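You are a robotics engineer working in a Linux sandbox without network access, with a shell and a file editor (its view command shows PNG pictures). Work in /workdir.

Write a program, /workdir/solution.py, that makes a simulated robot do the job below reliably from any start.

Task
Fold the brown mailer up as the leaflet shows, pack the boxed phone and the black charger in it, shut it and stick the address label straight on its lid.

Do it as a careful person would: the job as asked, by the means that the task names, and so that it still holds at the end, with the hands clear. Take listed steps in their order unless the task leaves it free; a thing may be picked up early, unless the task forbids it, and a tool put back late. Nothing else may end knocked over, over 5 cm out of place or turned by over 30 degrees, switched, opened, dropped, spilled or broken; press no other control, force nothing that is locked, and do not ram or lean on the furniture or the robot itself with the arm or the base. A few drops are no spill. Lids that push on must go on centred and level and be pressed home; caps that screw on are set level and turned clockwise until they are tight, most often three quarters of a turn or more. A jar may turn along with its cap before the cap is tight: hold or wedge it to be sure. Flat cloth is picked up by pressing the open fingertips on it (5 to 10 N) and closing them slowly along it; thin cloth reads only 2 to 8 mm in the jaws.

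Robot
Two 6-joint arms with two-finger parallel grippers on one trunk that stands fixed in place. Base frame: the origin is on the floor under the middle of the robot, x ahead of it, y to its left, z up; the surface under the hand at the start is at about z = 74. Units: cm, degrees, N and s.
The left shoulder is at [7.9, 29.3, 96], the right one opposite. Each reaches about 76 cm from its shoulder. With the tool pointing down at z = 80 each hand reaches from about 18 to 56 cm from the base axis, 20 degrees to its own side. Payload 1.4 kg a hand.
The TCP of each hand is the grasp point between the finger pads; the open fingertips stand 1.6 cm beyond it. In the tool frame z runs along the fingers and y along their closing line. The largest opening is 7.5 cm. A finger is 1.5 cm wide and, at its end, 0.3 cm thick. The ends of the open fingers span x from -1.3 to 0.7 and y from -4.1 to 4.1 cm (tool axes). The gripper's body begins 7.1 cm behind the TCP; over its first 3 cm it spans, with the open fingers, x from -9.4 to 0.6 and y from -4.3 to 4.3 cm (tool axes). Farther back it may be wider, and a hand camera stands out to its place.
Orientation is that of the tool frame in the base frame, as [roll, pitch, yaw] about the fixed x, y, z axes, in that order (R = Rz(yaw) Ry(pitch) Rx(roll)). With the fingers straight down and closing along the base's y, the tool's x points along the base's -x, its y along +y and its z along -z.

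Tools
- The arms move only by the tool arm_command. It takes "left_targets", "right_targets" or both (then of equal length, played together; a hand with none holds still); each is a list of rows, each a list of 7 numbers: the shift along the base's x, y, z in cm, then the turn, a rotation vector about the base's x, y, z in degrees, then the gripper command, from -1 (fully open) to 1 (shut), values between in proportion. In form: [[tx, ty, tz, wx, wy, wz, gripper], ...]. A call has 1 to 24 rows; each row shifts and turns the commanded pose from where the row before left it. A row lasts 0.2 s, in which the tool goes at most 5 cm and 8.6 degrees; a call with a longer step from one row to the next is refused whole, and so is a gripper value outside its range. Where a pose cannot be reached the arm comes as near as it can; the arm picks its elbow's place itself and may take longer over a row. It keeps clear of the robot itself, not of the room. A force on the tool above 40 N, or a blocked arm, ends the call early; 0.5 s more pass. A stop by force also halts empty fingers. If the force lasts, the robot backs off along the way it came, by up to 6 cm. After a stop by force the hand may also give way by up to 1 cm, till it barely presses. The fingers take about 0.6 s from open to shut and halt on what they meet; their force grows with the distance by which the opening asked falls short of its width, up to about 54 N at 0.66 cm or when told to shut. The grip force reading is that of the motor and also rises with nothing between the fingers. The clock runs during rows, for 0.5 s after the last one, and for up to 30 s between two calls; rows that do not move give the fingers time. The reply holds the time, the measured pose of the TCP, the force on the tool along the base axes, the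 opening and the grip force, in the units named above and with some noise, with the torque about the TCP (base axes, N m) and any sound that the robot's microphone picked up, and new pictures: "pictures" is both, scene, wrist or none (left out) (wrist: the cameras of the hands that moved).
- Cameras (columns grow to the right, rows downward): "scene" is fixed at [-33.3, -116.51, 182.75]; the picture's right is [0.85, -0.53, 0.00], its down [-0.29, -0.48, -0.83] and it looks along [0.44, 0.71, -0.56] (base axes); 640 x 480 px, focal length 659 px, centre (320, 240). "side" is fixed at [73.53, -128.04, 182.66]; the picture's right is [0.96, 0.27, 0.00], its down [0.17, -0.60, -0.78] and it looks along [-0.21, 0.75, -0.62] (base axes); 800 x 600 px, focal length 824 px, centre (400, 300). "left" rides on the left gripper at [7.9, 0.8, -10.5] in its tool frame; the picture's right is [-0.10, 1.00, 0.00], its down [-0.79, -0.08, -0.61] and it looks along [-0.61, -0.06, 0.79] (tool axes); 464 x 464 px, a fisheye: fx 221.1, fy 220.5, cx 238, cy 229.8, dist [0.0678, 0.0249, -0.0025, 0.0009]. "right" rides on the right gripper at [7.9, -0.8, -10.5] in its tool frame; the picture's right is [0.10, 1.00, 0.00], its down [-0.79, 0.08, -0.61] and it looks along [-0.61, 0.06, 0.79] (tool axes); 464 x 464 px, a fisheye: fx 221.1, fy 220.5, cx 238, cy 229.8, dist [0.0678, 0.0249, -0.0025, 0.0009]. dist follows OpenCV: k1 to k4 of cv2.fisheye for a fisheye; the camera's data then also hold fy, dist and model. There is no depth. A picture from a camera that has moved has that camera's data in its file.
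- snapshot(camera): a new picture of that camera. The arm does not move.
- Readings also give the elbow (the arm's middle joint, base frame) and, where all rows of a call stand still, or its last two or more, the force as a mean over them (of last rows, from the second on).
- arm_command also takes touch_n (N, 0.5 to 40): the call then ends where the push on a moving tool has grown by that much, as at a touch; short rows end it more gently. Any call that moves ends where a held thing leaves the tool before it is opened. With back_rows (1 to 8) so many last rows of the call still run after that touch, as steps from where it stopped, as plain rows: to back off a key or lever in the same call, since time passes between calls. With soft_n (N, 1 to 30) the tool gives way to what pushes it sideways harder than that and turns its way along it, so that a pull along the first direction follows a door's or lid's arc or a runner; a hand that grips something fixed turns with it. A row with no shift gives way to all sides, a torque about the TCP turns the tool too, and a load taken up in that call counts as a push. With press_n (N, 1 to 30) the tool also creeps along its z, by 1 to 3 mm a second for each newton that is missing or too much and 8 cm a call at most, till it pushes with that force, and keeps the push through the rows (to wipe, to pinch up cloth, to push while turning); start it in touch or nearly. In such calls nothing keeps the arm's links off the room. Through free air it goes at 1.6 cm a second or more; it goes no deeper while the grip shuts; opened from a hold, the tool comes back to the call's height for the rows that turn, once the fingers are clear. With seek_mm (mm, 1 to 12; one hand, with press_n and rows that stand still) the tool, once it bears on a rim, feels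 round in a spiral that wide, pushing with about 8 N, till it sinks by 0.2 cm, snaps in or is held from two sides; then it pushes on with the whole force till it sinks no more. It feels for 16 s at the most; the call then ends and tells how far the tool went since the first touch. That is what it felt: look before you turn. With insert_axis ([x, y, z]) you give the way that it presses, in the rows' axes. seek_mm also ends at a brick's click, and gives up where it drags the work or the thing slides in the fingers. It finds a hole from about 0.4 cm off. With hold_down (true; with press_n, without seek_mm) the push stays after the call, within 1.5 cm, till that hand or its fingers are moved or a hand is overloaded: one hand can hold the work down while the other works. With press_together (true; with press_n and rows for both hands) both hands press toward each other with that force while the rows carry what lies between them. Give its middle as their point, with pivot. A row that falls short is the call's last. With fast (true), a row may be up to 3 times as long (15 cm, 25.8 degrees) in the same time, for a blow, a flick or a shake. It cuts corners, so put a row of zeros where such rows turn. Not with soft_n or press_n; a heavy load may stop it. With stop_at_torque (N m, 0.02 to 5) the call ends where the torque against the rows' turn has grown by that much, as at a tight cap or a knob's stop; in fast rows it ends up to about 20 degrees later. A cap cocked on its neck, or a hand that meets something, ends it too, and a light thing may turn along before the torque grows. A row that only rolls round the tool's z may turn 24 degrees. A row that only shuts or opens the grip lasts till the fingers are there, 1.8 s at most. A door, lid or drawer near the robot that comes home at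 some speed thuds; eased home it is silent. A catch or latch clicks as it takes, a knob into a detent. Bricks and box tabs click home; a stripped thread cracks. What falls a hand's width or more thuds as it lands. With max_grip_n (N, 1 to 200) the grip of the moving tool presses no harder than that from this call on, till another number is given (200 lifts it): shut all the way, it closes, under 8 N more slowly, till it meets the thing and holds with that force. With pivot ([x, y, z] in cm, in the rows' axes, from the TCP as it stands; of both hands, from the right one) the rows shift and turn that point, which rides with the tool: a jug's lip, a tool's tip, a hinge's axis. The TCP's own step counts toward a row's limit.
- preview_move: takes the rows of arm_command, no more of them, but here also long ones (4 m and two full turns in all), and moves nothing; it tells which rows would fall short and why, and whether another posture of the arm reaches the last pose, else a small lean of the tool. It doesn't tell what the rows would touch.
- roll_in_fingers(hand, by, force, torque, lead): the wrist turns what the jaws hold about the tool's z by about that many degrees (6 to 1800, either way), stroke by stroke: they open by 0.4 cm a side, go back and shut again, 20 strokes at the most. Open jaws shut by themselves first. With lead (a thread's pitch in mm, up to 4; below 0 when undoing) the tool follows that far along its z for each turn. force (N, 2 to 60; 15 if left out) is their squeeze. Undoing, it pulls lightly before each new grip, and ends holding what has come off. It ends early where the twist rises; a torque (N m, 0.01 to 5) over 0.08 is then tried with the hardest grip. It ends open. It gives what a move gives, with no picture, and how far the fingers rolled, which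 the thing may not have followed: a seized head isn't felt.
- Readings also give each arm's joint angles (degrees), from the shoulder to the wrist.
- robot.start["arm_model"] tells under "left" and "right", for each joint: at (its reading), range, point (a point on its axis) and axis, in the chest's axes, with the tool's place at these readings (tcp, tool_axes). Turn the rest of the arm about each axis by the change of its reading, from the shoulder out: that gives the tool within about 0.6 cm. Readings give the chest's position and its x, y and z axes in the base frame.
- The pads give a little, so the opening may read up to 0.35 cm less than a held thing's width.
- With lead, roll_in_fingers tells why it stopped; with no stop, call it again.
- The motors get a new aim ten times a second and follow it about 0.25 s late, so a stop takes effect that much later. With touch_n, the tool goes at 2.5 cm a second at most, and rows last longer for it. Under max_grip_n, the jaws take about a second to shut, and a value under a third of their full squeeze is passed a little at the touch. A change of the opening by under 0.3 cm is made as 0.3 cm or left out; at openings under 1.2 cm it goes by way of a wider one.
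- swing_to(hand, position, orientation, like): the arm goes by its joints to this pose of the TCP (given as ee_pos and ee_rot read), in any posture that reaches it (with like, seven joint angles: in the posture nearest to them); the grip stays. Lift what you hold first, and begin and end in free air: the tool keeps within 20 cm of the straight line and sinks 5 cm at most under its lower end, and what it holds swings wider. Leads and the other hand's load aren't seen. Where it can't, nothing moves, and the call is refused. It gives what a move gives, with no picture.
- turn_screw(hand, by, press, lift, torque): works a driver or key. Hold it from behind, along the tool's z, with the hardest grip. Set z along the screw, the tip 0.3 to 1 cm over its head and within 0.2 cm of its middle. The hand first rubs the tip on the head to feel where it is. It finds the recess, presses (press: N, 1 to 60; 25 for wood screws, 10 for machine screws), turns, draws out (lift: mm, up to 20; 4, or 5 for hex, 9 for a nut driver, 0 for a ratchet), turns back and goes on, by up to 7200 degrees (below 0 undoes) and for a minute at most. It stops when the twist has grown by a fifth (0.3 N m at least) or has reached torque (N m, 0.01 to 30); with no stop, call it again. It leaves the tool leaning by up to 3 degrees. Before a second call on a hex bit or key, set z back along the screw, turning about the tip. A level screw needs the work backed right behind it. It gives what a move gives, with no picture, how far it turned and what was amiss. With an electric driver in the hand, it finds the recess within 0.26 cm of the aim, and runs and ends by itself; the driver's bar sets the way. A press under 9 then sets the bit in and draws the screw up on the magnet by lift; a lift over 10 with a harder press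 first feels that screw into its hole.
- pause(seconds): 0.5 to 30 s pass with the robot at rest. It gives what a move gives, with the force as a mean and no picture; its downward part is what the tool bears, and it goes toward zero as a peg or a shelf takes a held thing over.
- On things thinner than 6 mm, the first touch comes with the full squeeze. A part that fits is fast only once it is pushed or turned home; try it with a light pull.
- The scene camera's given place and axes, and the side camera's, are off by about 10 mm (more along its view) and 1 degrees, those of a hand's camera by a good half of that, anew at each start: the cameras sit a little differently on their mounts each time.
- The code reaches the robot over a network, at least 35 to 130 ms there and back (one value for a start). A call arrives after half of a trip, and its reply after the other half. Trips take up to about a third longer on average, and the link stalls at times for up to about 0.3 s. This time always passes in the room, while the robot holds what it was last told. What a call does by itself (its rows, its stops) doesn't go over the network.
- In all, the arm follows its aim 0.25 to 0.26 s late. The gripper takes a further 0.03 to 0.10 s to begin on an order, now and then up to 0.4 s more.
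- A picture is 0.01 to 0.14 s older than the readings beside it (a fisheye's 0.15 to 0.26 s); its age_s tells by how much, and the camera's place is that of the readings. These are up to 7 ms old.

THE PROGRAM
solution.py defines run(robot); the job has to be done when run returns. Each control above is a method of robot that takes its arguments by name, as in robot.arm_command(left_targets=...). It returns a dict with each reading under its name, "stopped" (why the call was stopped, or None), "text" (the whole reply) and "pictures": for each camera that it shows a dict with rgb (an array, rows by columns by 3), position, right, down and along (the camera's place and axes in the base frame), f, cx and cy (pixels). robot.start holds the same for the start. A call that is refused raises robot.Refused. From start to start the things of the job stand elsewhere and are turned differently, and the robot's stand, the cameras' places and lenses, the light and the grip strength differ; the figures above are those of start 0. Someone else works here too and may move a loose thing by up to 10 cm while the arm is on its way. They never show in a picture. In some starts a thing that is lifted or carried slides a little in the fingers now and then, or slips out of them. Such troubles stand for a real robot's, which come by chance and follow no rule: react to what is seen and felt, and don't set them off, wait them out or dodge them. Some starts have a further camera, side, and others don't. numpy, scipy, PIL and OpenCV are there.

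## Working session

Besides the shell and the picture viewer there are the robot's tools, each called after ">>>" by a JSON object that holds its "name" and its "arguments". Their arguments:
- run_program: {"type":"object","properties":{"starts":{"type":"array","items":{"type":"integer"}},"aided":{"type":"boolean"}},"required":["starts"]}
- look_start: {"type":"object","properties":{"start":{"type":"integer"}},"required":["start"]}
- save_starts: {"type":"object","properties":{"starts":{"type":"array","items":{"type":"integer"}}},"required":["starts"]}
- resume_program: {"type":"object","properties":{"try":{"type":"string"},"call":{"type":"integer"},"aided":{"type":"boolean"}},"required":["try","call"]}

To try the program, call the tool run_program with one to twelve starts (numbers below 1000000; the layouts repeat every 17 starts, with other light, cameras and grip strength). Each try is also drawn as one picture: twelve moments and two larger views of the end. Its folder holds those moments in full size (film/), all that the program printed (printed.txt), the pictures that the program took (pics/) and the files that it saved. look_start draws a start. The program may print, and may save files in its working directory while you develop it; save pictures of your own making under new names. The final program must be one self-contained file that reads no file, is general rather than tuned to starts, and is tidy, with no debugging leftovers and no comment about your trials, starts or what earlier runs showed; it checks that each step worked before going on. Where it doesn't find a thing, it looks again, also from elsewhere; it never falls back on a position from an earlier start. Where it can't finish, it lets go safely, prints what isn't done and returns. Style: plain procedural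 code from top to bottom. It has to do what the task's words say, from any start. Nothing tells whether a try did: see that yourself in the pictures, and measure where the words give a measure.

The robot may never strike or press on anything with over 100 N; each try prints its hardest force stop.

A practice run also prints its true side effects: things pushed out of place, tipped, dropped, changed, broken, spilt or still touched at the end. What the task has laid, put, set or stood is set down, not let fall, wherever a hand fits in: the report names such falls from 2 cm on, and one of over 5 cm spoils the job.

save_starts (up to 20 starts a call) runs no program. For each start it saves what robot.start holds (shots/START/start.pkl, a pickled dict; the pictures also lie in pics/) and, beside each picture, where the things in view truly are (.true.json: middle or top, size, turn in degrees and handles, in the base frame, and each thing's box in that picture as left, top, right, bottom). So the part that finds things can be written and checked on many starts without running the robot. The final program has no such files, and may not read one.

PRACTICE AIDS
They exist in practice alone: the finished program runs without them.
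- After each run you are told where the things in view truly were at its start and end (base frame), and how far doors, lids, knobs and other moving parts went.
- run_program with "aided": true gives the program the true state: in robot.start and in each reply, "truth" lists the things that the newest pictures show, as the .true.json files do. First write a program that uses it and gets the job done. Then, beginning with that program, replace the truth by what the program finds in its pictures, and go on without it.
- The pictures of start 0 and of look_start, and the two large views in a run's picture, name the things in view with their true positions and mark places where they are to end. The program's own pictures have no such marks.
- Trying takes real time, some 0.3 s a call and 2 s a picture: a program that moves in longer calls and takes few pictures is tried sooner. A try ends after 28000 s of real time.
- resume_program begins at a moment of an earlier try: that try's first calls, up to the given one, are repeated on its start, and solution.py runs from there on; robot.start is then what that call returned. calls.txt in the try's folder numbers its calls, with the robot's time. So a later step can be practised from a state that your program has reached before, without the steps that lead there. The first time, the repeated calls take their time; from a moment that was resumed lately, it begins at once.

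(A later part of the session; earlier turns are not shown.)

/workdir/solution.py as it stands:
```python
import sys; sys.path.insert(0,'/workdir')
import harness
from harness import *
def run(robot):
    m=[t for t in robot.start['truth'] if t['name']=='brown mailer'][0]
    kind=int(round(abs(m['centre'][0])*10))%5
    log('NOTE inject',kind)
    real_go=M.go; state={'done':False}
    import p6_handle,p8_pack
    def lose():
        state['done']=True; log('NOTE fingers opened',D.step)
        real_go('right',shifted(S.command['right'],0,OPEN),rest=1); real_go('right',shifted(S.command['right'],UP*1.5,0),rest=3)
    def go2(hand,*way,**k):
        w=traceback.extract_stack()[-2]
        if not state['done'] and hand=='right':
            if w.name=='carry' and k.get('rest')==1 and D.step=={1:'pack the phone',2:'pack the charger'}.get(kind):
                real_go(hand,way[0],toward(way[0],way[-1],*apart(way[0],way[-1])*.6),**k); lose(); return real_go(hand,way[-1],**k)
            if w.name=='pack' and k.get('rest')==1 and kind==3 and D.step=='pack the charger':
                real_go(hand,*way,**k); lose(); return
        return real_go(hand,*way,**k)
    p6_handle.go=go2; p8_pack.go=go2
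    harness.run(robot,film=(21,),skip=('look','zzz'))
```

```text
truly, parts that move: brown mailer right wall top turns from 90 (shut) to 0 (open) degrees: 0 at the start, 0 to 99.1 on the way, 80.9 at the end; brown mailer right inner wall turns from 90 (shut) to 0 (open) degrees: 0 at the start, 0 to 110.7 on the way, 98.4 at the end; brown mailer right outer wall turns from 90 (shut) to 0 (open) degrees: -0 at the start, -0.5 to 90.4 on the way, 89.6 at the end; brown mailer left front ear turns from 90 (shut) to 0 (open) degrees: -0 at the start, -69.4 to 172.1 on the way, 89.5 at the end; brown mailer right front ear turns from 90 (shut) to 0 (open) degrees: -0 at the start, -69.4 to 172 on the way, 89.5 at the end; brown mailer right back ear turns from 90 (shut) to 0 (open) degrees: 0 at the start, 0 to 172 on the way, 89.5 at the end; brown mailer front wall turns from 90 (shut) to 0 (open) degrees: 0 at the start, 0 to 158.8 on the way, 89.2 at the end; brown mailer left outer wall turns from 90 (shut) to 0 (open) degrees: -0 at the start, -0 to 90.4 on the way, 89.6 at the end
Trouble trying to pack the charger: the charger slipped from the fingers
Trouble trying to fold the left wing: the mailer was not found
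Trouble trying to fold the left wing: the flap is not in the fingers
Trouble trying to fold the left wing: the right hand did not get to its place
Trouble trying to let go: the right hand did not get to its place
end press the label on straight M(44.1,2.3,-37,t0) lid=None L[43.3, 1.7, 80.6] rel[-0.3 -1. ] yaw1 t3 z[80.4, 80.8] fd[60.7, 32.7, 77.7]

start 173: the program ran to its end; ended at 808 s after 488 calls; force stops 0; side effects: none; picture: runs/137_start173/film.png
truly, at the start (base frame, cm): brown mailer middle [29.4, 2.7, 74.1], turned -102.0 degrees; boxed phone middle [33.7, -42.2, 75.0], turned -68.0 degrees; brown mailer inside top [29.8, 2.6, 74.3], turned -102.0 degrees; black charger middle [33.6, -27.9, 75.0], turned 81.0 degrees; address label middle [50.4, 32.7, 81.5], turned -66.0 degrees; brown mailer left outer wall middle [32.1, 15.5, 74.1], turned to -0.0 degrees (shut 90.0, open 0.0); brown mailer right wall top middle [25.9, -13.6, 74.1], turned to 0.0 degrees (shut 90.0, open 0.0); brown mailer left wall top middle [32.9, 19.0, 74.1], turned to 0.0 degrees (shut 90.0, open 0.0); brown mailer left back ear middle [40.2, 12.6, 74.1], turned to 0.0 degrees (shut 90.0, open 0.0); brown mailer right inner wall middle [25.2, -17.0, 74.1], turned to 0.0 degrees (shut 90.0, open 0.0); brown mailer right outer wall middle [26.7, -10.1, 74.1], turned to -0.0 degrees (shut 90.0, open 0.0); brown mailer left front ear middle [23.5, 16.1, 74.1], turned to -0.0 degrees (shut 90.0, open 0.0); brown mailer right back ear middle [35.2, -10.7, 74.1], turned to 0.0 degrees (shut 90.0, open 0.0); brown mailer back wall middle [37.9, 0.9, 74.1], turned to -0.0 degrees (shut 90.0, open 0.0); brown mailer front wall middle [21.0, 4.5, 74.1],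 turned to 0.0 degrees (shut 90.0, open 0.0); brown mailer left inner wall middle [33.6, 22.5, 74.1], turned to 0.0 degrees (shut 90.0, open 0.0)
truly, at the end (base frame, cm): address label middle [42.5, 1.5, 80.6], turned -128.0 degrees; brown mailer right wall top middle [37.0, -5.1, 80.7], turned to 80.9 degrees (shut 90.0, open 0.0); brown mailer right lid wing middle [37.7, -4.5, 78.0], turned to 93.1 degrees (shut 90.0, open 0.0); brown mailer right outer wall middle [36.8, -5.4, 77.4], turned to 89.6 degrees (shut 90.0, open 0.0); brown mailer right inner wall middle [37.3, -4.8, 77.6], turned to 98.4 degrees (shut 90.0, open 0.0); brown mailer left wall top middle [49.1, 9.6, 80.7], turned to 80.7 degrees (shut 90.0, open 0.0); brown mailer front wall middle [38.9, 5.7, 77.4], turned to 89.3 degrees (shut 90.0, open 0.0); brown mailer tuck flap middle [39.1, 5.5, 77.3], turned to 88.2 degrees (shut 90.0, open 0.0); brown mailer lid middle [43.1, 2.2, 80.4], turned to 91.4 degrees (shut 90.0, open 0.0); brown mailer left inner wall middle [48.9, 9.3, 77.6], turned to 98.6 degrees (shut 90.0, open 0.0); brown mailer left outer wall middle [49.3, 9.8, 77.4], turned to 89.6 degrees (shut 90.0, open 0.0); brown mailer back wall middle [47.2, -1.1, 77.4], turned to 91.1 degrees (shut 90.0, open 0.0); label feeder middle [53.8, 34.2, 77.7], turned -66.0 degrees; leaflet middle [72.3, 3.1, 87.3], turned -91.0 degrees
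truly, parts that move: brown mailer left outer wall turns from 90 (shut) to 0 (open) degrees: -0 at the start, -0.2 to 90.4 on the way, 89.6 at the end; brown mailer right wall top turns from 90 (shut) to 0 (open) degrees: 0 at the start, 0 to 89 on the way, 80.9 at the end; brown mailer left wall top turns from 90 (shut) to 0 (open) degrees: 0 at the start, 0 to 98.7 on the way, 80.7 at the end; brown mailer left back ear turns from 90 (shut) to 0 (open) degrees: 0 at the start, 0 to 172 on the way, 89.5 at the end; brown mailer right inner wall turns from 90 (shut) to 0 (open) degrees: 0 at the start, 0 to 102.9 on the way, 98.4 at the end; brown mailer right outer wall turns from 90 (shut) to 0 (open) degrees: -0 at the start, -1 to 90.4 on the way, 89.6 at the end; brown mailer left front ear turns from 90 (shut) to 0 (open) degrees: -0 at the start, -76.2 to 172.1 on the way, 89.5 at the end; brown mailer right back ear turns from 90 (shut) to 0 (open) degrees: 0 at the start, 0 to 172 on the way, 89.5 at the end
end press the label on straight M(43.1,2.2,-39,t0) lid=None L[42.5, 1.5, 80.6] rel[-0.  -0.9] yaw1 t3 z[80.4, 80.8] fd[53.8, 34.2, 77.7]

start 175: the program ran to its end; ended at 873 s after 520 calls; force stops 0; side effects: none; picture: runs/137_start175/film.png
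truly, at the start (base frame, cm): brown mailer middle [27.6, 0.3, 74.1], turned -62.0 degrees; boxed phone middle [51.7, -22.3, 74.8], turned -48.0 degrees; brown mailer inside top [28.0, 0.5, 74.3], turned -62.0 degrees; black charger middle [30.5, -30.1, 75.0], turned -158.0 degrees; address label middle [37.4, 39.1, 81.5], turned -80.0 degrees; brown mailer right inner wall middle [37.0, -17.6, 74.1], turned to 0.0 degrees (shut 90.0, open 0.0); brown mailer right wall top middle [35.4, -14.5, 74.1], turned to 0.0 degrees (shut 90.0, open 0.0); brown mailer left back ear middle [29.6, 14.7, 74.1], turned to 0.0 degrees (shut 90.0, open 0.0); brown mailer back wall middle [35.3, 4.3, 74.1], turned to -0.0 degrees (shut 90.0, open 0.0); brown mailer right outer wall middle [33.7, -11.3, 74.1], turned to -0.0 degrees (shut 90.0, open 0.0); brown mailer right front ear middle [25.6, -14.2, 74.1], turned to -0.0 degrees (shut 90.0, open 0.0); brown mailer left lid wing middle [37.6, 18.1, 74.1], turned to 0.0 degrees (shut 90.0, open 0.0); brown mailer left outer wall middle [21.5, 11.8, 74.1], turned to -0.0 degrees (shut 90.0, open 0.0); brown mailer lid middle [42.8, 8.3, 74.1], turned to -0.0 degrees (shut 90.0, open 0.0); brown mailer left wall top middle [19.8, 15.0, 74.1], turned to 0.0 degrees (shut 90.0, open 0.0); brown mailer right back ear middle [40.7, -6.3, 74.1], turned to 0.0 degrees (shut 90.0, open 0.0)
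truly, at the end (base frame, cm): address label middle [42.0, 1.5, 80.6], turned -128.0 degrees; brown mailer right wall top middle [36.5, -5.3, 80.7], turned to 81.3 degrees (shut 90.0, open 0.0); brown mailer right lid wing middle [37.2, -4.7, 78.0], turned to 91.8 degrees (shut 90.0, open 0.0); brown mailer right outer wall middle [36.3, -5.6, 77.4], turned to 89.6 degrees (shut 90.0, open 0.0); brown mailer right inner wall middle [36.7, -5.0, 77.6], turned to 98.0 degrees (shut 90.0, open 0.0); brown mailer left wall top middle [48.6, 9.3, 80.7], turned to 80.2 degrees (shut 90.0, open 0.0); brown mailer front wall middle [38.4, 5.5, 77.4], turned to 89.3 degrees (shut 90.0, open 0.0); brown mailer tuck flap middle [38.6, 5.3, 77.3], turned to 88.2 degrees (shut 90.0, open 0.0); brown mailer lid middle [42.6, 2.0, 80.4], turned to 91.4 degrees (shut 90.0, open 0.0); brown mailer left inner wall middle [48.4, 9.1, 77.6], turned to 99.0 degrees (shut 90.0, open 0.0); brown mailer left outer wall middle [48.8, 9.6, 77.4], turned to 89.7 degrees (shut 90.0, open 0.0); brown mailer back wall middle [46.7, -1.4, 77.4], turned to 91.1 degrees (shut 90.0, open 0.0); label feeder middle [41.0, 39.7, 77.7], turned -80.0 degrees; leaflet middle [72.6, -10.6, 87.3], turned -88.0 degrees
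truly, parts that move: brown mailer right inner wall turns from 90 (shut) to 0 (open) degrees: 0 at the start, 0 to 110.5 on the way, 98 at the end; brown mailer right wall top turns from 90 (shut) to 0 (open) degrees: 0 at the start, -0.1 to 98.2 on the way, 81.3 at the end; brown mailer left back ear turns from 90 (shut) to 0 (open) degrees: 0 at the start, 0 to 172 on the way, 89.5 at the end; brown mailer back wall turns from 90 (shut) to 0 (open) degrees: -0 at the start, -0.2 to 91.2 on the way, 91.1 at the end; brown mailer right outer wall turns from 90 (shut) to 0 (open) degrees: -0 at the start, -1.1 to 90.4 on the way, 89.6 at the end; brown mailer right front ear turns from 90 (shut) to 0 (open) degrees: -0 at the start, -76 to 172.1 on the way, 89.5 at the end; brown mailer left lid wing turns from 90 (shut) to 0 (open) degrees: 0 at the start, 0 to 172 on the way, 92 at the end; brown mailer left outer wall turns from 90 (shut) to 0 (open) degrees: -0 at the start, -0.4 to 90.4 on the way, 89.7 at the end
Trouble trying to pack the phone: the phone slipped from the fingers
end press the label on straight M(42.6,2.0,-40,t0) lid=None L[42.0, 1.5, 80.6] rel[-0.1 -0.8] yaw2 t3 z[80.4, 80.8] fd[41.0, 39.7, 77.7]

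start 176: the program ran to its end; ended at 798 s after 487 calls; force stops 0; side effects: none; picture: runs/137_start176/film.png
truly, at the start (base frame, cm): brown mailer middle [24.9, -1.6, 74.1], turned -82.0 degrees; boxed phone middle [51.1, -33.2, 74.8], turned -70.0 degrees; brown mailer inside top [25.3, -1.6, 74.3], turned -82.0 degrees; black charger middle [33.5, -37.3, 75.0], turned -143.0 degrees; address label middle [44.1, 31.4, 81.5], turned -76.0 degrees; brown mailer right inner wall middle [27.8, -21.6, 74.1], turned to 0.0 degrees (shut 90.0, open 0.0); brown mailer back wall middle [33.5, -0.4, 74.1], turned to -0.0 degrees (shut 90.0, open 0.0); brown mailer right wall top middle [27.3, -18.1, 74.1], turned to 0.0 degrees (shut 90.0, open 0.0); brown mailer left back ear middle [31.6, 11.4, 74.1], turned to 0.0 degrees (shut 90.0, open 0.0); brown mailer left outer wall middle [23.0, 11.3, 74.1], turned to -0.0 degrees (shut 90.0, open 0.0); brown mailer right outer wall middle [26.8, -14.6, 74.1], turned to -0.0 degrees (shut 90.0, open 0.0); brown mailer left wall top middle [22.5, 14.9, 74.1], turned to 0.0 degrees (shut 90.0, open 0.0); brown mailer right back ear middle [35.0, -12.2, 74.1], turned to 0.0 degrees (shut 90.0, open 0.0); brown mailer front wall middle [16.4, -2.8, 74.1], turned to -0.0 degrees (shut 90.0, open 0.0); brown mailer left front ear middle [14.8, 8.9, 74.1], turned to -0.0 degrees (shut 90.0, open 0.0); brown mailer lid middle [41.9, 0.8, 74.1], turned to -0.0 degrees (shut 90.0, open 0.0)
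truly, at the end (base frame, cm): address label middle [44.2, 1.3, 80.6], turned -128.0 degrees; brown mailer right wall top middle [39.0, -5.4, 80.7], turned to 81.1 degrees (shut 90.0, open 0.0); brown mailer right lid wing middle [39.7, -4.7, 78.0], turned to 92.1 degrees (shut 90.0, open 0.0); brown mailer right outer wall middle [38.8, -5.6, 77.4], turned to 89.6 degrees (shut 90.0, open 0.0); brown mailer right inner wall middle [39.2, -5.1, 77.6], turned to 98.1 degrees (shut 90.0, open 0.0); brown mailer left wall top middle [51.1, 9.4, 80.7], turned to 80.3 degrees (shut 90.0, open 0.0); brown mailer front wall middle [40.8, 5.4, 77.4], turned to 89.3 degrees (shut 90.0, open 0.0); brown mailer tuck flap middle [41.1, 5.3, 77.3], turned to 88.2 degrees (shut 90.0, open 0.0); brown mailer lid middle [45.1, 2.0, 80.4], turned to 91.4 degrees (shut 90.0, open 0.0); brown mailer left inner wall middle [50.8, 9.1, 77.6], turned to 99.0 degrees (shut 90.0, open 0.0); label feeder middle [47.8, 32.4, 77.7], turned -76.0 degrees; brown mailer left outer wall middle [51.3, 9.6, 77.4], turned to 89.7 degrees (shut 90.0, open 0.0); brown mailer back wall middle [49.2, -1.4, 77.4], turned to 91.1 degrees (shut 90.0, open 0.0); leaflet middle [71.1, -0.6, 87.3], turned -90.0 degrees
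truly, parts that move: brown mailer right inner wall turns from 90 (shut) to 0 (open) degrees: 0 at the start, 0 to 110 on the way, 98.1 at the end; brown mailer back wall turns from 90 (shut) to 0 (open) degrees: -0 at the start, -0.2 to 91.2 on the way, 91.1 at the end; brown mailer right wall top turns from 90 (shut) to 0 (open) degrees: 0 at the start, -0.1 to 99.2 on the way, 81.1 at the end; brown mailer left back ear turns from 90 (shut) to 0 (open) degrees: 0 at the start, 0 to 172 on the way, 89.5 at the end; brown mailer left outer wall turns from 90 (shut) to 0 (open) degrees: -0 at the start, -0.2 to 90.4 on the way, 89.7 at the end; brown mailer right outer wall turns from 90 (shut) to 0 (open) degrees: -0 at the start, -0.9 to 90.4 on the way, 89.6 at the end; brown mailer left wall top turns from 90 (shut) to 0 (open) degrees: 0 at the start, 0 to 99 on the way, 80.3 at the end; brown mailer right back ear turns from 90 (shut) to 0 (open) degrees: 0 at the start, -0.1 to 172 on the way, 89.5 at the end
end press the label on straight M(45.0,2.0,-39,t0) lid=None L[44.2, 1.3, 80.6] rel[-0.2 -1. ] yaw1 t3 z[80.4, 80.8] fd[47.8, 32.4, 77.7]

start 179: the program ran to its end; ended at 845 s after 502 calls; force stops 1, the hardest at 40 N; side effects: none; picture: runs/137_start179/film.png
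truly, at the start (base frame, cm): brown mailer middle [25.6, 4.2, 74.1], turned -85.0 degrees; boxed phone middle [53.4, -25.4, 74.8], turned 119.0 degrees; brown mailer inside top [26.0, 4.2, 74.3], turned -85.0 degrees; black charger middle [33.8, -31.7, 75.0], turned 63.0 degrees; address label middle [48.0, 37.7, 81.5], turned -119.0 degrees; brown mailer left back ear middle [33.1, 16.7, 74.1], turned to 0.0 degrees (shut 90.0, open 0.0); brown mailer left outer wall middle [24.5, 17.2, 74.1], turned to -0.0 degrees (shut 90.0, open 0.0); brown mailer back wall middle [34.2, 4.9, 74.1], turned to -0.0 degrees (shut 90.0, open 0.0); brown mailer left wall top middle [24.2, 20.8, 74.1], turned to 0.0 degrees (shut 90.0, open 0.0); brown mailer left lid wing middle [41.8, 16.6, 74.1], turned to 0.0 degrees (shut 90.0, open 0.0); brown mailer lid middle [42.7, 5.6, 74.1], turned to -0.0 degrees (shut 90.0, open 0.0); brown mailer left inner wall middle [24.0, 24.3, 74.1], turned to 0.0 degrees (shut 90.0, open 0.0); brown mailer left front ear middle [16.2, 15.3, 74.1], turned to -0.0 degrees (shut 90.0, open 0.0); brown mailer front wall middle [17.0, 3.5, 74.1], turned to -0.0 degrees (shut 90.0, open 0.0); brown mailer right inner wall middle [27.2, -16.0, 74.1], turned to 0.0 degrees (shut 90.0, open 0.0); brown mailer right wall top middle [27.0, -12.4, 74.1], turned to 0.0 degrees (shut 90.0, open 0.0)
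truly, at the end (base frame, cm): address label middle [43.6, 2.9, 80.6], turned -142.0 degrees; brown mailer right wall top middle [36.9, -2.6, 80.7], turned to 81.8 degrees (shut 90.0, open 0.0); brown mailer right lid wing middle [37.7, -2.1, 78.0], turned to 92.9 degrees (shut 90.0, open 0.0); brown mailer right outer wall middle [36.6, -2.8, 77.4], turned to 89.6 degrees (shut 90.0, open 0.0); brown mailer right inner wall middle [37.2, -2.4, 77.6], turned to 97.5 degrees (shut 90.0, open 0.0); brown mailer front wall middle [41.2, 7.5, 77.4], turned to 89.3 degrees (shut 90.0, open 0.0); brown mailer tuck flap middle [41.4, 7.2, 77.3], turned to 88.2 degrees (shut 90.0, open 0.0); brown mailer lid middle [44.5, 3.1, 80.4], turned to 91.4 degrees (shut 90.0, open 0.0); brown mailer left wall top middle [52.1, 8.9, 80.7], turned to 80.5 degrees (shut 90.0, open 0.0); brown mailer back wall middle [47.7, -1.1, 77.4], turned to 91.1 degrees (shut 90.0, open 0.0); brown mailer left inner wall middle [51.8, 8.7, 77.6], turned to 98.8 degrees (shut 90.0, open 0.0); brown mailer left outer wall middle [52.3, 9.1, 77.4], turned to 89.6 degrees (shut 90.0, open 0.0); label feeder middle [51.3, 35.9, 77.7], turned -119.0 degrees; leaflet middle [71.2, 2.4, 87.3], turned -91.0 degrees
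truly, parts that move: brown mailer left back ear turns from 90 (shut) to 0 (open) degrees: 0 at the start, 0 to 172 on the way, 89.8 at the end; brown mailer left outer wall turns from 90 (shut) to 0 (open) degrees: -0 at the start, -0.2 to 90.4 on the way, 89.6 at the end; brown mailer back wall turns from 90 (shut) to 0 (open) degrees: -0 at the start, -0.5 to 91.2 on the way, 91.1 at the end; brown mailer left wall top turns from 90 (shut) to 0 (open) degrees: 0 at the start, 0 to 99 on the way, 80.5 at the end; brown mailer left lid wing turns from 90 (shut) to 0 (open) degrees: 0 at the start, 0 to 172 on the way, 93.7 at the end; brown mailer lid turns from 90 (shut) to 0 (open) degrees: -0 at the start, -2 to 91.4 on the way, 91.4 at the end; brown mailer left inner wall turns from 90 (shut) to 0 (open) degrees: 0 at the start, 0 to 111.1 on the way, 98.8 at the end; brown mailer left front ear turns from 90 (shut) to 0 (open) degrees: -0 at the start, -76.4 to 172.1 on the way, 89.5 at the end
Trouble trying to fold a back ear: stopped in row 14 (right hand): the force on the tool passed its limit at 40 N (the readings are from after the stop); the commanded pose is now the measured one
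Trouble trying to pack the phone: the phone slipped from the fingers
end press the label on straight M(44.5,3.2,-53,t0) lid=None L[43.6, 2.9, 80.6] rel[-0.3 -0.9] yaw1 t3 z[80.3, 80.8] fd[51.3, 35.9, 77.7]

start 180: the program ran to its end; ended at 921 s after 547 calls; force stops 0; side effects: none; picture: runs/137_start180/film.png
truly, at the start (base frame, cm): brown mailer middle [28.7, -14.6, 74.1], turned -85.0 degrees; boxed phone middle [58.6, -31.7, 74.8], turned -114.0 degrees; brown mailer inside top [29.1, -14.6, 74.3], turned -85.0 degrees; black charger middle [46.9, -36.6, 75.0], turned 20.0 degrees; address label middle [31.9, 34.0, 81.5], turned -59.0 degrees; brown mailer left inner wall middle [27.1, 5.6, 74.1], turned to 0.0 degrees (shut 90.0, open 0.0); brown mailer left wall top middle [27.4, 2.0, 74.1], turned to 0.0 degrees (shut 90.0, open 0.0); brown mailer left outer wall middle [27.7, -1.5, 74.1], turned to -0.0 degrees (shut 90.0, open 0.0); brown mailer left back ear middle [36.3, -2.1, 74.1], turned to 0.0 degrees (shut 90.0, open 0.0); brown mailer left front ear middle [19.3, -3.4, 74.1], turned to -0.0 degrees (shut 90.0, open 0.0); brown mailer right wall top middle [30.1, -31.2, 74.1], turned to 0.0 degrees (shut 90.0, open 0.0); brown mailer right inner wall middle [30.4, -34.7, 74.1], turned to 0.0 degrees (shut 90.0, open 0.0); brown mailer right outer wall middle [29.8, -27.7, 74.1], turned to -0.0 degrees (shut 90.0, open 0.0); brown mailer right back ear middle [38.2, -25.8, 74.1], turned to 0.0 degrees (shut 90.0, open 0.0); brown mailer left lid wing middle [44.9, -2.2, 74.1], turned to 0.0 degrees (shut 90.0, open 0.0); brown mailer right front ear middle [21.2, -27.1, 74.1], turned to -0.0 degrees (shut 90.0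, open 0.0)
truly, at the end (base frame, cm): address label middle [44.9, 0.6, 80.6], turned -133.0 degrees; brown mailer right wall top middle [38.7, -5.4, 80.7], turned to 81.5 degrees (shut 90.0, open 0.0); brown mailer right lid wing middle [39.5, -4.9, 78.0], turned to 92.2 degrees (shut 90.0, open 0.0); brown mailer right outer wall middle [38.5, -5.6, 77.4], turned to 89.6 degrees (shut 90.0, open 0.0); brown mailer right inner wall middle [39.0, -5.1, 77.6], turned to 97.8 degrees (shut 90.0, open 0.0); brown mailer left wall top middle [52.3, 7.9, 80.7], turned to 80.6 degrees (shut 90.0, open 0.0); brown mailer front wall middle [41.7, 5.2, 77.4], turned to 89.3 degrees (shut 90.0, open 0.0); brown mailer tuck flap middle [41.9, 4.9, 77.3], turned to 88.2 degrees (shut 90.0, open 0.0); brown mailer lid middle [45.6, 1.2, 80.4], turned to 91.4 degrees (shut 90.0, open 0.0); brown mailer back wall middle [49.3, -2.5, 77.4], turned to 91.1 degrees (shut 90.0, open 0.0); brown mailer left inner wall middle [52.1, 7.7, 77.6], turned to 98.7 degrees (shut 90.0, open 0.0); brown mailer left outer wall middle [52.6, 8.2, 77.4], turned to 89.6 degrees (shut 90.0, open 0.0); label feeder middle [35.1, 35.9, 77.7], turned -59.0 degrees; leaflet middle [77.1, 2.0, 87.3], turned -90.0 degrees
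truly, parts that move: brown mailer left inner wall turns from 90 (shut) to 0 (open) degrees: 0 at the start, 0 to 110.3 on the way, 98.7 at the end; brown mailer left wall top turns from 90 (shut) to 0 (open) degrees: 0 at the start, 0 to 99 on the way, 80.6 at the end; brown mailer left outer wall turns from 90 (shut) to 0 (open) degrees: -0 at the start, -0 to 90.4 on the way, 89.6 at the end; brown mailer left back ear turns from 90 (shut) to 0 (open) degrees: 0 at the start, 0 to 172 on the way, 89.5 at the end; brown mailer left front ear turns from 90 (shut) to 0 (open) degrees: -0 at the start, -43.3 to 172 on the way, 89.5 at the end; brown mailer right wall top turns from 90 (shut) to 0 (open) degrees: 0 at the start, 0 to 98.8 on the way, 81.5 at the end; brown mailer right inner wall turns from 90 (shut) to 0 (open) degrees: 0 at the start, 0 to 110.2 on the way, 97.8 at the end; brown mailer right outer wall turns from 90 (shut) to 0 (open) degrees: -0 at the start, -0.3 to 90.4 on the way, 89.6 at the end
Trouble trying to pack the charger: the charger slipped from the fingers
end press the label on straight M(45.5,1.3,-46,t0) lid=None L[44.9, 0.6, 80.6] rel[ 0.1 -0.9] yaw3 t3 z[80.4, 80.8] fd[35.1, 35.9, 77.7]

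start 181: the program ran to its end; ended at 877 s after 494 calls; force stops 0; side effects: none; picture: runs/137_start181/film.png
truly, at the start (base frame, cm): brown mailer middle [45.9, 8.8, 74.1], turned -107.0 degrees; boxed phone middle [67.7, -13.9, 74.8], turned -147.0 degrees; brown mailer inside top [46.3, 8.7, 74.3], turned -107.0 degrees; black charger middle [52.8, -20.3, 75.0], turned -20.0 degrees; address label middle [57.2, 43.9, 81.5], turned -72.0 degrees; brown mailer front wall middle [37.7, 11.3, 74.1], turned to 0.0 degrees (shut 90.0, open 0.0); brown mailer left front ear middle [41.2, 22.6, 74.1], turned to -0.0 degrees (shut 90.0, open 0.0); brown mailer left outer wall middle [49.7, 21.3, 74.1], turned to -0.0 degrees (shut 90.0, open 0.0); brown mailer right front ear middle [34.3, -0.1, 74.1], turned to -0.0 degrees (shut 90.0, open 0.0); brown mailer left wall top middle [50.8, 24.8, 74.1], turned to 0.0 degrees (shut 90.0, open 0.0); brown mailer left inner wall middle [51.8, 28.2, 74.1], turned to 0.0 degrees (shut 90.0, open 0.0); brown mailer right outer wall middle [42.1, -3.7, 74.1], turned to -0.0 degrees (shut 90.0, open 0.0); brown mailer back wall middle [54.2, 6.3, 74.1], turned to -0.0 degrees (shut 90.0, open 0.0); key mat middle [51.9, -54.5, 78.7], turned -90.0 degrees; brown mailer left back ear middle [57.5, 17.7, 74.1], turned to 0.0 degrees (shut 90.0, open 0.0); inner frame middle [54.7, -54.5, 78.1], turned -90.0 degrees
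truly, at the end (base frame, cm): address label middle [43.4, 2.8, 80.6], turned -128.0 degrees; brown mailer right wall top middle [37.8, -3.8, 80.7], turned to 82.1 degrees (shut 90.0, open 0.0); brown mailer right lid wing middle [38.5, -3.1, 78.0], turned to 93.4 degrees (shut 90.0, open 0.0); brown mailer right outer wall middle [37.6, -4.1, 77.4], turned to 89.6 degrees (shut 90.0, open 0.0); brown mailer right inner wall middle [38.0, -3.5, 77.5], turned to 97.2 degrees (shut 90.0, open 0.0); brown mailer left wall top middle [49.4, 11.3, 80.7], turned to 80.6 degrees (shut 90.0, open 0.0); brown mailer front wall middle [39.3, 7.0, 77.4], turned to 89.3 degrees (shut 90.0, open 0.0); brown mailer tuck flap middle [39.5, 6.9, 77.3], turned to 88.2 degrees (shut 90.0, open 0.0); brown mailer lid middle [43.6, 3.7, 80.4], turned to 91.4 degrees (shut 90.0, open 0.0); brown mailer left inner wall middle [49.1, 11.0, 77.6], turned to 98.7 degrees (shut 90.0, open 0.0); brown mailer left outer wall middle [49.6, 11.6, 77.4], turned to 89.6 degrees (shut 90.0, open 0.0); brown mailer back wall middle [47.8, 0.5, 77.4], turned to 91.1 degrees (shut 90.0, open 0.0); label feeder middle [60.8, 45.0, 77.7], turned -72.0 degrees
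truly, parts that move: brown mailer front wall turns from 90 (shut) to 0 (open) degrees: 0 at the start, 0 to 160.7 on the way, 89.3 at the end; brown mailer left front ear turns from 90 (shut) to 0 (open) degrees: -0 at the start, -76.5 to 172.1 on the way, 89.6 at the end; brown mailer left outer wall turns from 90 (shut) to 0 (open) degrees: -0 at the start, -0.2 to 90.4 on the way, 89.6 at the end; brown mailer right front ear turns from 90 (shut) to 0 (open) degrees: -0 at the start, -76.5 to 172.1 on the way, 89.5 at the end; brown mailer left wall top turns from 90 (shut) to 0 (open) degrees: 0 at the start, 0 to 98.8 on the way, 80.6 at the end; brown mailer left inner wall turns from 90 (shut) to 0 (open) degrees: 0 at the start, 0 to 110.3 on the way, 98.7 at the end; brown mailer right outer wall turns from 90 (shut) to 0 (open) degrees: -0 at the start, -0.8 to 90.4 on the way, 89.6 at the end; brown mailer back wall turns from 90 (shut) to 0 (open) degrees: -0 at the start, -0 to 91.2 on the way, 91.1 at the end
end press the label on straight M(43.6,3.7,-37,t0) lid=None L[43.4, 2.8, 80.6] rel[ 0.4 -0.8] yaw-1 t3 z[80.4, 80.9] fd[60.8, 45.0, 77.7]

start 182: the program ran to its end; ended at 850 s after 531 calls; force stops 0; side effects: none; picture: runs/137_start182/film.png
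truly, at the start (base frame, cm): brown mailer middle [25.9, 6.7, 74.1], turned -105.0 degrees; boxed phone middle [37.2, -20.5, 74.8], turned 160.0 degrees; brown mailer inside top [26.3, 6.6, 74.3], turned -105.0 degrees; black charger middle [22.2, -23.7, 75.0], turned 88.0 degrees; address label middle [40.1, 47.1, 81.5], turned -98.0 degrees; brown mailer left outer wall middle [29.3, 19.4, 74.1], turned to -0.0 degrees (shut 90.0, open 0.0); brown mailer left wall top middle [30.2, 22.8, 74.1], turned to 0.0 degrees (shut 90.0, open 0.0); brown mailer left back ear middle [37.2, 16.0, 74.1], turned to 0.0 degrees (shut 90.0, open 0.0); brown mailer right back ear middle [31.1, -7.0, 74.1], turned to 0.0 degrees (shut 90.0, open 0.0); brown mailer left front ear middle [20.7, 20.4, 74.1], turned to -0.0 degrees (shut 90.0, open 0.0); brown mailer left inner wall middle [31.1, 26.2, 74.1], turned to 0.0 degrees (shut 90.0, open 0.0); brown mailer right lid wing middle [39.6, -8.4, 74.1], turned to 0.0 degrees (shut 90.0, open 0.0); brown mailer back wall middle [34.3, 4.5, 74.1], turned to -0.0 degrees (shut 90.0, open 0.0); brown mailer right wall top middle [21.6, -9.4, 74.1], turned to 0.0 degrees (shut 90.0, open 0.0); brown mailer right outer wall middle [22.6, -6.0, 74.1], turned to -0.0 degrees (shut 90.0, open 0.0); brown mailer right inner wall middle [20.7, -12.8, 74.1], turned to 0.0 degrees (shut 90.0, open 0.0)
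truly, at the end (base frame, cm): address label middle [44.1, 2.2, 80.6], turned -129.0 degrees; brown mailer right wall top middle [38.6, -4.7, 80.7], turned to 80.7 degrees (shut 90.0, open 0.0); brown mailer right lid wing middle [39.3, -4.0, 78.0], turned to 93.5 degrees (shut 90.0, open 0.0); brown mailer right outer wall middle [38.4, -4.9, 77.4], turned to 89.6 degrees (shut 90.0, open 0.0); brown mailer right inner wall middle [38.9, -4.4, 77.6], turned to 98.6 degrees (shut 90.0, open 0.0); brown mailer left wall top middle [50.5, 10.2, 80.7], turned to 80.8 degrees (shut 90.0, open 0.0); brown mailer front wall middle [40.3, 6.1, 77.4], turned to 89.3 degrees (shut 90.0, open 0.0); brown mailer tuck flap middle [40.5, 6.0, 77.3], turned to 88.2 degrees (shut 90.0, open 0.0); brown mailer lid middle [44.6, 2.7, 80.4], turned to 91.4 degrees (shut 90.0, open 0.0); brown mailer left inner wall middle [50.3, 9.9, 77.6], turned to 98.5 degrees (shut 90.0, open 0.0); brown mailer left outer wall middle [50.7, 10.5, 77.4], turned to 89.6 degrees (shut 90.0, open 0.0); brown mailer back wall middle [48.7, -0.6, 77.4], turned to 91.1 degrees (shut 90.0, open 0.0); label feeder middle [43.8, 46.5, 77.7], turned -98.0 degrees; leaflet middle [72.2, 8.2, 87.3], turned -93.0 degrees; key mat middle [36.9, -54.5, 78.7], turned -90.0 degrees; front cover middle [39.8, -54.5, 78.2], turned -90.0 degrees
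truly, parts that move: brown mailer left outer wall turns from 90 (shut) to 0 (open) degrees: -0 at the start, -0.2 to 90.4 on the way, 89.6 at the end; brown mailer left wall top turns from 90 (shut) to 0 (open) degrees: 0 at the start, -0.1 to 98.8 on the way, 80.8 at the end; brown mailer left back ear turns from 90 (shut) to 0 (open) degrees: 0 at the start, 0 to 172 on the way, 89.5 at the end; brown mailer right back ear turns from 90 (shut) to 0 (open) degrees: 0 at the start, 0 to 172 on the way, 89.5 at the end; brown mailer left front ear turns from 90 (shut) to 0 (open) degrees: -0 at the start, -76.3 to 172.1 on the way, 89.5 at the end; brown mailer left inner wall turns from 90 (shut) to 0 (open) degrees: 0 at the start, 0 to 109.5 on the way, 98.5 at the end; brown mailer right lid wing turns from 90 (shut) to 0 (open) degrees: 0 at the start, 0 to 172 on the way, 93.5 at the end; brown mailer back wall turns from 90 (shut) to 0 (open) degrees: -0 at the start, -0.1 to 91.2 on the way, 91.1 at the end
Trouble trying to make room: the phone is not in the fingers
end press the label on straight M(44.6,2.8,-39,t0) lid=None L[44.1, 2.2, 80.6] rel[-0.  -0.8] yaw0 t3 z[80.4, 80.8] fd[43.8, 46.5, 77.7]

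start 184: the program ran to its end; ended at 872 s after 519 calls; force stops 0; side effects: none; picture: runs/137_start184/film.png
truly, at the start (base frame, cm): brown mailer middle [43.2, 16.4, 74.1], turned -66.0 degrees; boxed phone middle [59.5, -8.5, 74.8], turned -133.0 degrees; brown mailer inside top [43.6, 16.6, 74.3], turned -66.0 degrees; black charger middle [43.8, -17.0, 75.0], turned -5.0 degrees; address label middle [36.5, 49.3, 81.5], turned -97.0 degrees; brown mailer left front ear middle [30.6, 23.7, 74.1], turned to -0.0 degrees (shut 90.0, open 0.0); brown mailer left outer wall middle [37.8, 28.3, 74.1], turned to -0.0 degrees (shut 90.0, open 0.0); brown mailer left wall top middle [36.4, 31.6, 74.1], turned to 0.0 degrees (shut 90.0, open 0.0); brown mailer left inner wall middle [34.9, 34.8, 74.1], turned to 0.0 degrees (shut 90.0, open 0.0); brown mailer front wall middle [35.4, 12.9, 74.1], turned to 0.0 degrees (shut 90.0, open 0.0); brown mailer right front ear middle [40.3, 2.1, 74.1], turned to -0.0 degrees (shut 90.0, open 0.0); brown mailer left back ear middle [46.1, 30.7, 74.1], turned to 0.0 degrees (shut 90.0, open 0.0); brown mailer back wall middle [51.1, 20.0, 74.1], turned to -0.0 degrees (shut 90.0, open 0.0); brown mailer right outer wall middle [48.6, 4.5, 74.1], turned to -0.0 degrees (shut 90.0, open 0.0); brown mailer right wall top middle [50.1, 1.2, 74.1], turned to 0.0 degrees (shut 90.0, open 0.0); label feeder middle [40.1, 48.8, 77.7], turned -97.0 degrees
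truly, at the end (base frame, cm): address label middle [43.3, 1.9, 80.6], turned -129.0 degrees; brown mailer right wall top middle [38.2, -4.7, 80.7], turned to 81.9 degrees (shut 90.0, open 0.0); brown mailer right lid wing middle [38.9, -4.0, 78.0], turned to 93.5 degrees (shut 90.0, open 0.0); brown mailer right outer wall middle [38.0, -5.0, 77.4], turned to 89.6 degrees (shut 90.0, open 0.0); brown mailer right inner wall middle [38.5, -4.4, 77.6], turned to 97.4 degrees (shut 90.0, open 0.0); brown mailer left wall top middle [50.2, 10.1, 80.7], turned to 80.5 degrees (shut 90.0, open 0.0); brown mailer front wall middle [40.0, 6.1, 77.4], turned to 89.3 degrees (shut 90.0, open 0.0); brown mailer tuck flap middle [40.2, 5.9, 77.3], turned to 88.2 degrees (shut 90.0, open 0.0); brown mailer lid middle [44.3, 2.7, 80.4], turned to 91.4 degrees (shut 90.0, open 0.0); brown mailer left inner wall middle [50.0, 9.8, 77.6], turned to 98.8 degrees (shut 90.0, open 0.0); brown mailer left outer wall middle [50.4, 10.3, 77.4], turned to 89.6 degrees (shut 90.0, open 0.0); brown mailer back wall middle [48.4, -0.7, 77.4], turned to 91.1 degrees (shut 90.0, open 0.0); label feeder middle [40.1, 48.8, 77.7], turned -98.0 degrees; key mat middle [46.9, -49.5, 78.7], turned -90.0 degrees; inner frame middle [49.8, -49.5, 78.1], turned -90.0 degrees; front cover middle [49.8, -49.5, 78.2], turned -90.0 degrees
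truly, parts that move: brown mailer left front ear turns from 90 (shut) to 0 (open) degrees: -0 at the start, -76.2 to 172.1 on the way, 89.5 at the end; brown mailer left outer wall turns from 90 (shut) to 0 (open) degrees: -0 at the start, -0.4 to 90.4 on the way, 89.6 at the end; brown mailer left wall top turns from 90 (shut) to 0 (open) degrees: 0 at the start, 0 to 98.9 on the way, 80.5 at the end; brown mailer left inner wall turns from 90 (shut) to 0 (open) degrees: 0 at the start, 0 to 108.6 on the way, 98.8 at the end; brown mailer front wall turns from 90 (shut) to 0 (open) degrees: 0 at the start, 0 to 160.7 on the way, 89.3 at the end; brown mailer right front ear turns from 90 (shut) to 0 (open) degrees: -0 at the start, -76.2 to 172.1 on the way, 89.5 at the end; brown mailer left back ear turns from 90 (shut) to 0 (open) degrees: 0 at the start, 0 to 172 on the way, 89.5 at the end; brown mailer back wall turns from 90 (shut) to 0 (open) degrees: -0 at the start, -0.1 to 91.2 on the way, 91.1 at the end
Trouble trying to pack the charger: the charger slipped from the fingers
end press the label on straight M(44.2,2.7,-39,t0) lid=None L[43.3, 1.9, 80.6] rel[-0.2 -1.2] yaw0 t3 z[80.4, 80.8] fd[40.1, 48.8, 77.7]

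start 185: the program ran to its end; ended at 851 s after 501 calls; force stops 0; side effects: none; picture: runs/137_start185/film.png
truly, at the start (base frame, cm): brown mailer middle [33.0, 4.4, 74.1], turned -82.0 degrees; boxed phone middle [38.9, -33.0, 74.8], turned 105.0 degrees; brown mailer inside top [33.4, 4.5, 74.3], turned -82.0 degrees; black charger middle [48.0, -11.4, 75.0], turned 57.0 degrees; address label middle [44.2, 27.0, 81.5], turned -80.0 degrees; brown mailer right wall top middle [35.3, -12.1, 74.1], turned to 0.0 degrees (shut 90.0, open 0.0); brown mailer right front ear middle [26.2, -8.5, 74.1], turned to -0.0 degrees (shut 90.0, open 0.0); brown mailer right outer wall middle [34.8, -8.5, 74.1], turned to -0.0 degrees (shut 90.0, open 0.0); brown mailer right inner wall middle [35.7, -15.6, 74.1], turned to 0.0 degrees (shut 90.0, open 0.0); brown mailer right back ear middle [43.0, -6.2, 74.1], turned to 0.0 degrees (shut 90.0, open 0.0); brown mailer front wall middle [24.4, 3.3, 74.1], turned to 0.0 degrees (shut 90.0, open 0.0); brown mailer left front ear middle [22.9, 15.0, 74.1], turned to -0.0 degrees (shut 90.0, open 0.0); brown mailer left outer wall middle [31.2, 17.4, 74.1], turned to -0.0 degrees (shut 90.0, open 0.0); brown mailer back wall middle [41.6, 5.6, 74.1], turned to -0.0 degrees (shut 90.0, open 0.0); brown mailer left wall top middle [30.7, 21.0, 74.1], turned to 0.0 degrees (shut 90.0, open 0.0); brown mailer right lid wing middle [51.5, -4.2, 74.1], turned to 0.0 degrees (shut 90.0, open 0.0)
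truly, at the end (base frame, cm): address label middle [42.9, -3.0, 80.6], turned -128.0 degrees; brown mailer right wall top middle [37.3, -9.6, 80.7], turned to 81.0 degrees (shut 90.0, open 0.0); brown mailer right lid wing middle [38.0, -9.0, 78.0], turned to 92.2 degrees (shut 90.0, open 0.0); brown mailer right outer wall middle [37.1, -9.8, 77.4], turned to 89.6 degrees (shut 90.0, open 0.0); brown mailer right inner wall middle [37.6, -9.3, 77.6], turned to 98.3 degrees (shut 90.0, open 0.0); brown mailer left wall top middle [49.6, 5.0, 80.7], turned to 80.7 degrees (shut 90.0, open 0.0); brown mailer front wall middle [39.3, 1.2, 77.4], turned to 89.3 degrees (shut 90.0, open 0.0); brown mailer tuck flap middle [39.5, 1.0, 77.3], turned to 88.1 degrees (shut 90.0, open 0.0); brown mailer lid middle [43.5, -2.3, 80.4], turned to 91.5 degrees (shut 90.0, open 0.0); brown mailer left inner wall middle [49.4, 4.7, 77.6], turned to 98.6 degrees (shut 90.0, open 0.0); brown mailer left outer wall middle [49.8, 5.2, 77.4], turned to 89.6 degrees (shut 90.0, open 0.0); label feeder middle [47.9, 27.7, 77.7], turned -80.0 degrees; brown mailer back wall middle [47.6, -5.7, 77.4], turned to 91.1 degrees (shut 90.0, open 0.0); leaflet middle [71.9, 8.8, 87.3], turned -92.0 degrees
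truly, parts that move: brown mailer right wall top turns from 90 (shut) to 0 (open) degrees: 0 at the start, 0 to 97.7 on the way, 81 at the end; brown mailer right front ear turns from 90 (shut) to 0 (open) degrees: -0 at the start, -75.8 to 172.1 on the way, 89.5 at the end; brown mailer right outer wall turns from 90 (shut) to 0 (open) degrees: -0 at the start, -0.6 to 90.4 on the way, 89.6 at the end; brown mailer right inner wall turns from 90 (shut) to 0 (open) degrees: 0 at the start, 0 to 108.9 on the way, 98.3 at the end; brown mailer right back ear turns from 90 (shut) to 0 (open) degrees: 0 at the start, 0 to 172 on the way, 89.5 at the end; brown mailer front wall turns from 90 (shut) to 0 (open) degrees: 0 at the start, 0 to 160.5 on the way, 89.3 at the end; brown mailer left front ear turns from 90 (shut) to 0 (open) degrees: -0 at the start, -75.8 to 172.1 on the way, 89.5 at the end; brown mailer left outer wall turns from 90 (shut) to 0 (open) degrees: -0 at the start, -0.9 to 90.4 on the way, 89.6 at the end
end press the label on straight M(43.5,-2.3,-40,t0) lid=None L[42.9, -3.0, 80.6] rel[-0.  -0.9] yaw2 t3 z[80.4, 80.8] fd[47.9, 27.7, 77.7]
```

```bash
cd /workdir; cp tmp/built_keep.py solution.py; sed 's/  */ /g; s/\[ /[/g' runs/137_start171/log.txt | awk '/== 13 /{p=1} /== 15 /{p=0} p' | cut -c1-250
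```

```text
== 13 pack the charger @325
#326 pack:14>park:76 L[-3.3 30.9 20. ] w0.00 g44 F[3 0 0] 
#327 pick:123>spot:85 R[9.6 27.4 20.1] w0.00 g41 F[2 0 1] 
 LOOK find charger 0.76 [51.8 -27.6] 64 | T [51.1, -29.2, 75.0] -120.0 0
#329 pack:17>pick:129 R[13.8 28.4 11.6] w7.50 g0 F[-2 -1 1] 
 LOOK find charger 0.83 [51.8 -27.3] 62 | T [51.1, -29.2, 75.0] -120.0 0
#331 pack:17>pick:138 R[14.2 27.4 4.9] w7.50 g0 F[0 1 1] 
#332 pack:17>pick:139 R[14. 27.3 0.6] w7.50 g0 F[-1 0 1] 
#333 pack:17>pick:140 R[13.8 27.3 0.4] w3.70 g59 F[0 0 2] 
#334 pack:17>pick:142 R[13. 27.3 1.8] w3.70 g59 F[2 0 -2] 
#335 pack:19>carry:150 R[13.3 27.2 4.1] w3.70 g59 F[0 -1 -1] 
#336 pack:19>carry:152 R[-1.3 25.7 5.6] w3.70 g59 F[-1 1 -1] 
#337 attempt:66>pack:22 R[-0.9 -0.1 10.8] w3.70 g59 F[-3 -3 -1] 
NOTE fingers opened pack the charger
#338 attempt:66>pack:22 R[-0.9 -0.1 10.8] w7.50 g0 F[-1 -2 0] 
#339 attempt:66>pack:22 R[-1. -0. 11.5] w0.00 g43 F[0 -1 -1] 
Trouble trying to pack the charger: the charger slipped from the fingers
#340 attempt:66>let_go:52 R[-1.2 -0.1 11.5] w0.00 g44 F[-2 -2 0] 
#341 attempt:66>let_go:55 R[-1.9 0.9 19.4] w0.00 g43 F[0 0 -1] 
#342 look:65>rise:43 L[-3.5 31.1 20. ] w0.00 g44 F[-1 0 -1] R[-1.9 0.9 19.4] w0.00 g43 F[0 0 0] 
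#343 packed:39>look:67 L[-3.4 17.3 19.1] w0.00 g44 F[-2 1 0] R[-2.4 16.8 18.6] w0.00 g43 F[3 0 0] 
 LOOK 38.6,0.2,-1 z0.0 m0.52 9s bk=87 fw=90 lbe=90 lfe=90 ll=98 lr=82 lw=90 rbe=90 rfe=90 rl=98 rr=82 rw=90 | T M(39.5,-0.5,-3,t0) bw=89 fw=89 lbe=90 lfe=90 liw=99 low=90 lwt=81 rbe=90 rfe=90 riw=98 row=90 rwt=81
 done cpu 10s M(39.5,-0.5,-3,t0) bw=89 fw=89 lbe=90 lfe=90 liw=99 low=90 lwt=81 rbe=90 rfe=90 riw=98 row=90 rwt=81
== 14 fold the left wing @346
#347 fold_wing:82>take_flap:67 R[5.2 4.6 20. ] w5.05 g0 F[-3 -1 -1] 
#348 fold_wing:82>take_flap:68 R[5.2 4.7 20. ] w0.20 g59 F[-2 -1 0] 
#349 fold_wing:82>take_flap:71 R[5.3 4.8 20. ] w0.20 g59 F[0 1 6] 
#350 attempt:66>fold_wing:86 L[9.3 12.2 11.8] w2.00 g0 F[0 0 -2] 
#351 attempt:66>fold_wing:87 L[6.9 6.9 12.6] w2.02 g0 F[4 5 0] 
#352 attempt:66>fold_wing:88 L[6.6 6.5 12.5] w0.00 g43 F[-1 5 0] 
#353 attempt:66>fold_wing:89 L[3.5 13.3 12.8] w7.47 g0 F[2 0 -1] 
#354 fold_wing:91>let_go:52 R[4.6 4.8 20. ] w0.20 g59 F[2 0 2] 
#355 fold_wing:91>let_go:54 R[4.6 4.8 20. ] w4.00 g0 F[2 2 1] 
#356 fold_wing:91>let_go:55 R[4.4 8.2 27.4] w4.00 g0 F[4 1 1] 
#357 look:65>rise:43 L[3.4 13.3 13.6] w7.47 g0 F[1 0 -2] R[4.2 8.3 26.7] w4.00 g0 F[1 1 0] 
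#358 wing_stands:96>look:67 L[-2.9 16.6 19.4] w0.17 g59 F[-2 0 -2] R[-2.8 16.9 18.6] w0.00 g44 F[2 0 1] 
#361 wing_stands:96>look:67 L[-5.8 19.3 22.1] w0.17 g59 F[2 -1 0] R[-5.3 20.2 21.7] w0.00 g45 F[2 1 1] 
#364 wing_stands:96>look:67 L[-0.8 19.1 21.1] w0.17 g59 F[-3 0 -2] R[-0. 19.1 21.2] w0.00 g45 F[-2 0 -1] 
Trouble trying to fold the left wing: the mailer was not found
#367 fold_wing:82>take_flap:67 R[5.1 4.9 20. ] w5.00 g0 F[-2 -1 -1] 
#368 fold_wing:82>take_flap:68 R[5.1 4.9 19.9] w0.00 g45 F[-3 -1 -1] 
Trouble trying to fold the left wing: the flap is not in the fingers
#369 attempt:66>let_go:52 L[-0.6 19.1 21.2] w0.17 g59 F[0 -1 -1] 
#370 attempt:66>let_go:54 L[-0.6 19.2 21.2] w3.98 g0 F[1 -1 1] 
#371 attempt:66>let_go:55 L[-2.1 19.8 30.2] w3.98 g0 F[0 -1 0] 
#372 look:65>rise:43 L[-2.1 19.8 30.4] w3.98 g0 F[-3 0 -2] R[5.1 4.9 19.8] w0.00 g46 F[2 0 1] 
#373 wing_stands:96>look:67 L[-3.1 17.2 19.2] w0.00 g46 F[3 -1 1] R[-2.3 16.9 18.7] w0.00 g46 F[2 1 -1] 
 LOOK 37.0,9.3,17 z0.0 m0.56 21s bk=89 fw=91 lbe=90 lfe=90 ll=98 lr=82 lw=90 lw=25 rbe=90 rfe=90 rl=98 rr=82 rw=90 | T M(38.1,8.7,15,t0) bw=89 fw=90 lbe=90 lfe=90 liw=98 llw=26 low=90 lwt=81 rbe=90 rfe=90 riw=98 row=90 rwt=81
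#376 fold_wing:82>take_flap:67 R[5.2 4.8 18.7] w5.05 g0 F[3 2 -2] 
#377 fold_wing:82>take_flap:68 R[6. 4.5 20.7] w0.20 g59 F[1 1 2] 
#378 fold_wing:82>take_flap:71 R[6.1 4.5 20.7] w0.20 g58 F[-3 0 4] 
#379 attempt:66>fold_wing:86 L[8.2 13.4 12.6] w3.40 g0 F[-2 0 2] 
#380 attempt:66>fold_wing:87 L[5.1 5.9 12.3] w1.98 g1 F[-1 2 1] 
#381 attempt:66>fold_wing:88 L[5.5 5.7 12.3] w0.60 g59 F[-4 3 0] 
#382 attempt:66>fold_wing:89 L[3.1 13.3 12.4] w7.47 g0 F[1 0 -1] 
#383 fold_wing:91>let_go:52 R[6. 4.4 20.8] w0.20 g60 F[3 1 1] 
#384 fold_wing:91>let_go:54 R[5.9 4.5 20.7] w4.00 g0 F[-1 -1 -1] 
#385 fold_wing:91>let_go:55 R[5.9 4.7 21.8] w4.00 g0 F[1 1 0] SHORT row 1 (row 1: joint 4 at its end (1 is at the shoulder); short by 1.9 cm and 0.0 degrees) 
#386 fold_wing:91>let_go:55 R[5.7 5.1 22. ] w4.00 g0 F[-1 -1 -1] SHORT row 1 (row 1: joint 4 at its end (1 is at the shoulder); short by 4.1 cm and 0.0 degrees) 
#387 fold_wing:91>let_go:55 R[5.7 5.2 22.2] w4.00 g0 F[2 1 0] SHORT row 1 (row 1: joint 4 at its end (1 is at the shoulder); short by 4.5 cm and 0.0 degrees) 
Trouble trying to fold the left wing: the right hand did not get to its place
#388 attempt:66>let_go:52 L[3. 13.4 12.2] w7.47 g0 F[0 -2 0] 
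#389 attempt:66>let_go:55 L[2.4 19. 18.1] w7.47 g0 F[0 -1 -3] 
#390 attempt:66>let_go:52 R[5.9 5.1 23.1] w4.00 g0 F[2 1 1] 
#391 attempt:66>let_go:55 R[5. 6.2 23.4] w4.00 g0 F[4 3 0] SHORT row 1 (row 1: joint 4 at its end (1 is at the shoulder); short by 0.8 cm and 0.0 degrees) 
#392 attempt:66>let_go:55 R[5.1 6.5 24.2] w4.00 g0 F[-3 -1 -3] SHORT row 1 (row 1: joint 4 at its end (1 is at the shoulder); short by 3.1 cm and 0.0 degrees) 
#393 attempt:66>let_go:55 R[5. 6.7 24.7] w4.00 g0 F[0 1 -1] SHORT row 1 (row 1: joint 4 at its end (1 is at the shoulder); short by 4.4 cm and 0.0 degrees) 
Trouble trying to let go: the right hand did not get to its place
#394 look:65>rise:43 L[2.4 19.2 18.1] w7.47 g0 F[0 -1 0] R[4.3 6.7 25.3] w4.00 g0 F[-5 -4 -3] 
#395 wing_stands:96>look:67 L[1.9 17.3 19. ] w0.00 g43 F[-2 0 0] R[-8.3 15.3 18.9] w0.00 g45 F[1 2 0] 
 LOOK 37.5,9.3,17 z0.0 m0.56 1s bk=90 fw=91 lbe=90 lfe=90 ll=98 lr=82 lw=90 lw=92 rbe=90 rfe=90 rl=98 rr=82 rw=90 | T M(38.6,8.7,15,t0) bw=90 fw=90 lbe=90 lfe=90 liw=98 llw=92 low=90 lwt=81 rbe=90 rfe=90 riw=98 row=90 rwt=81
 done cpu 86s M(38.6,8.7,15,t0) bw=90 fw=90 lbe=90 lfe=90 liw=98 llw=92 low=90 lwt=81 rbe=90 rfe=90 riw=98 row=90 rwt=81
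```

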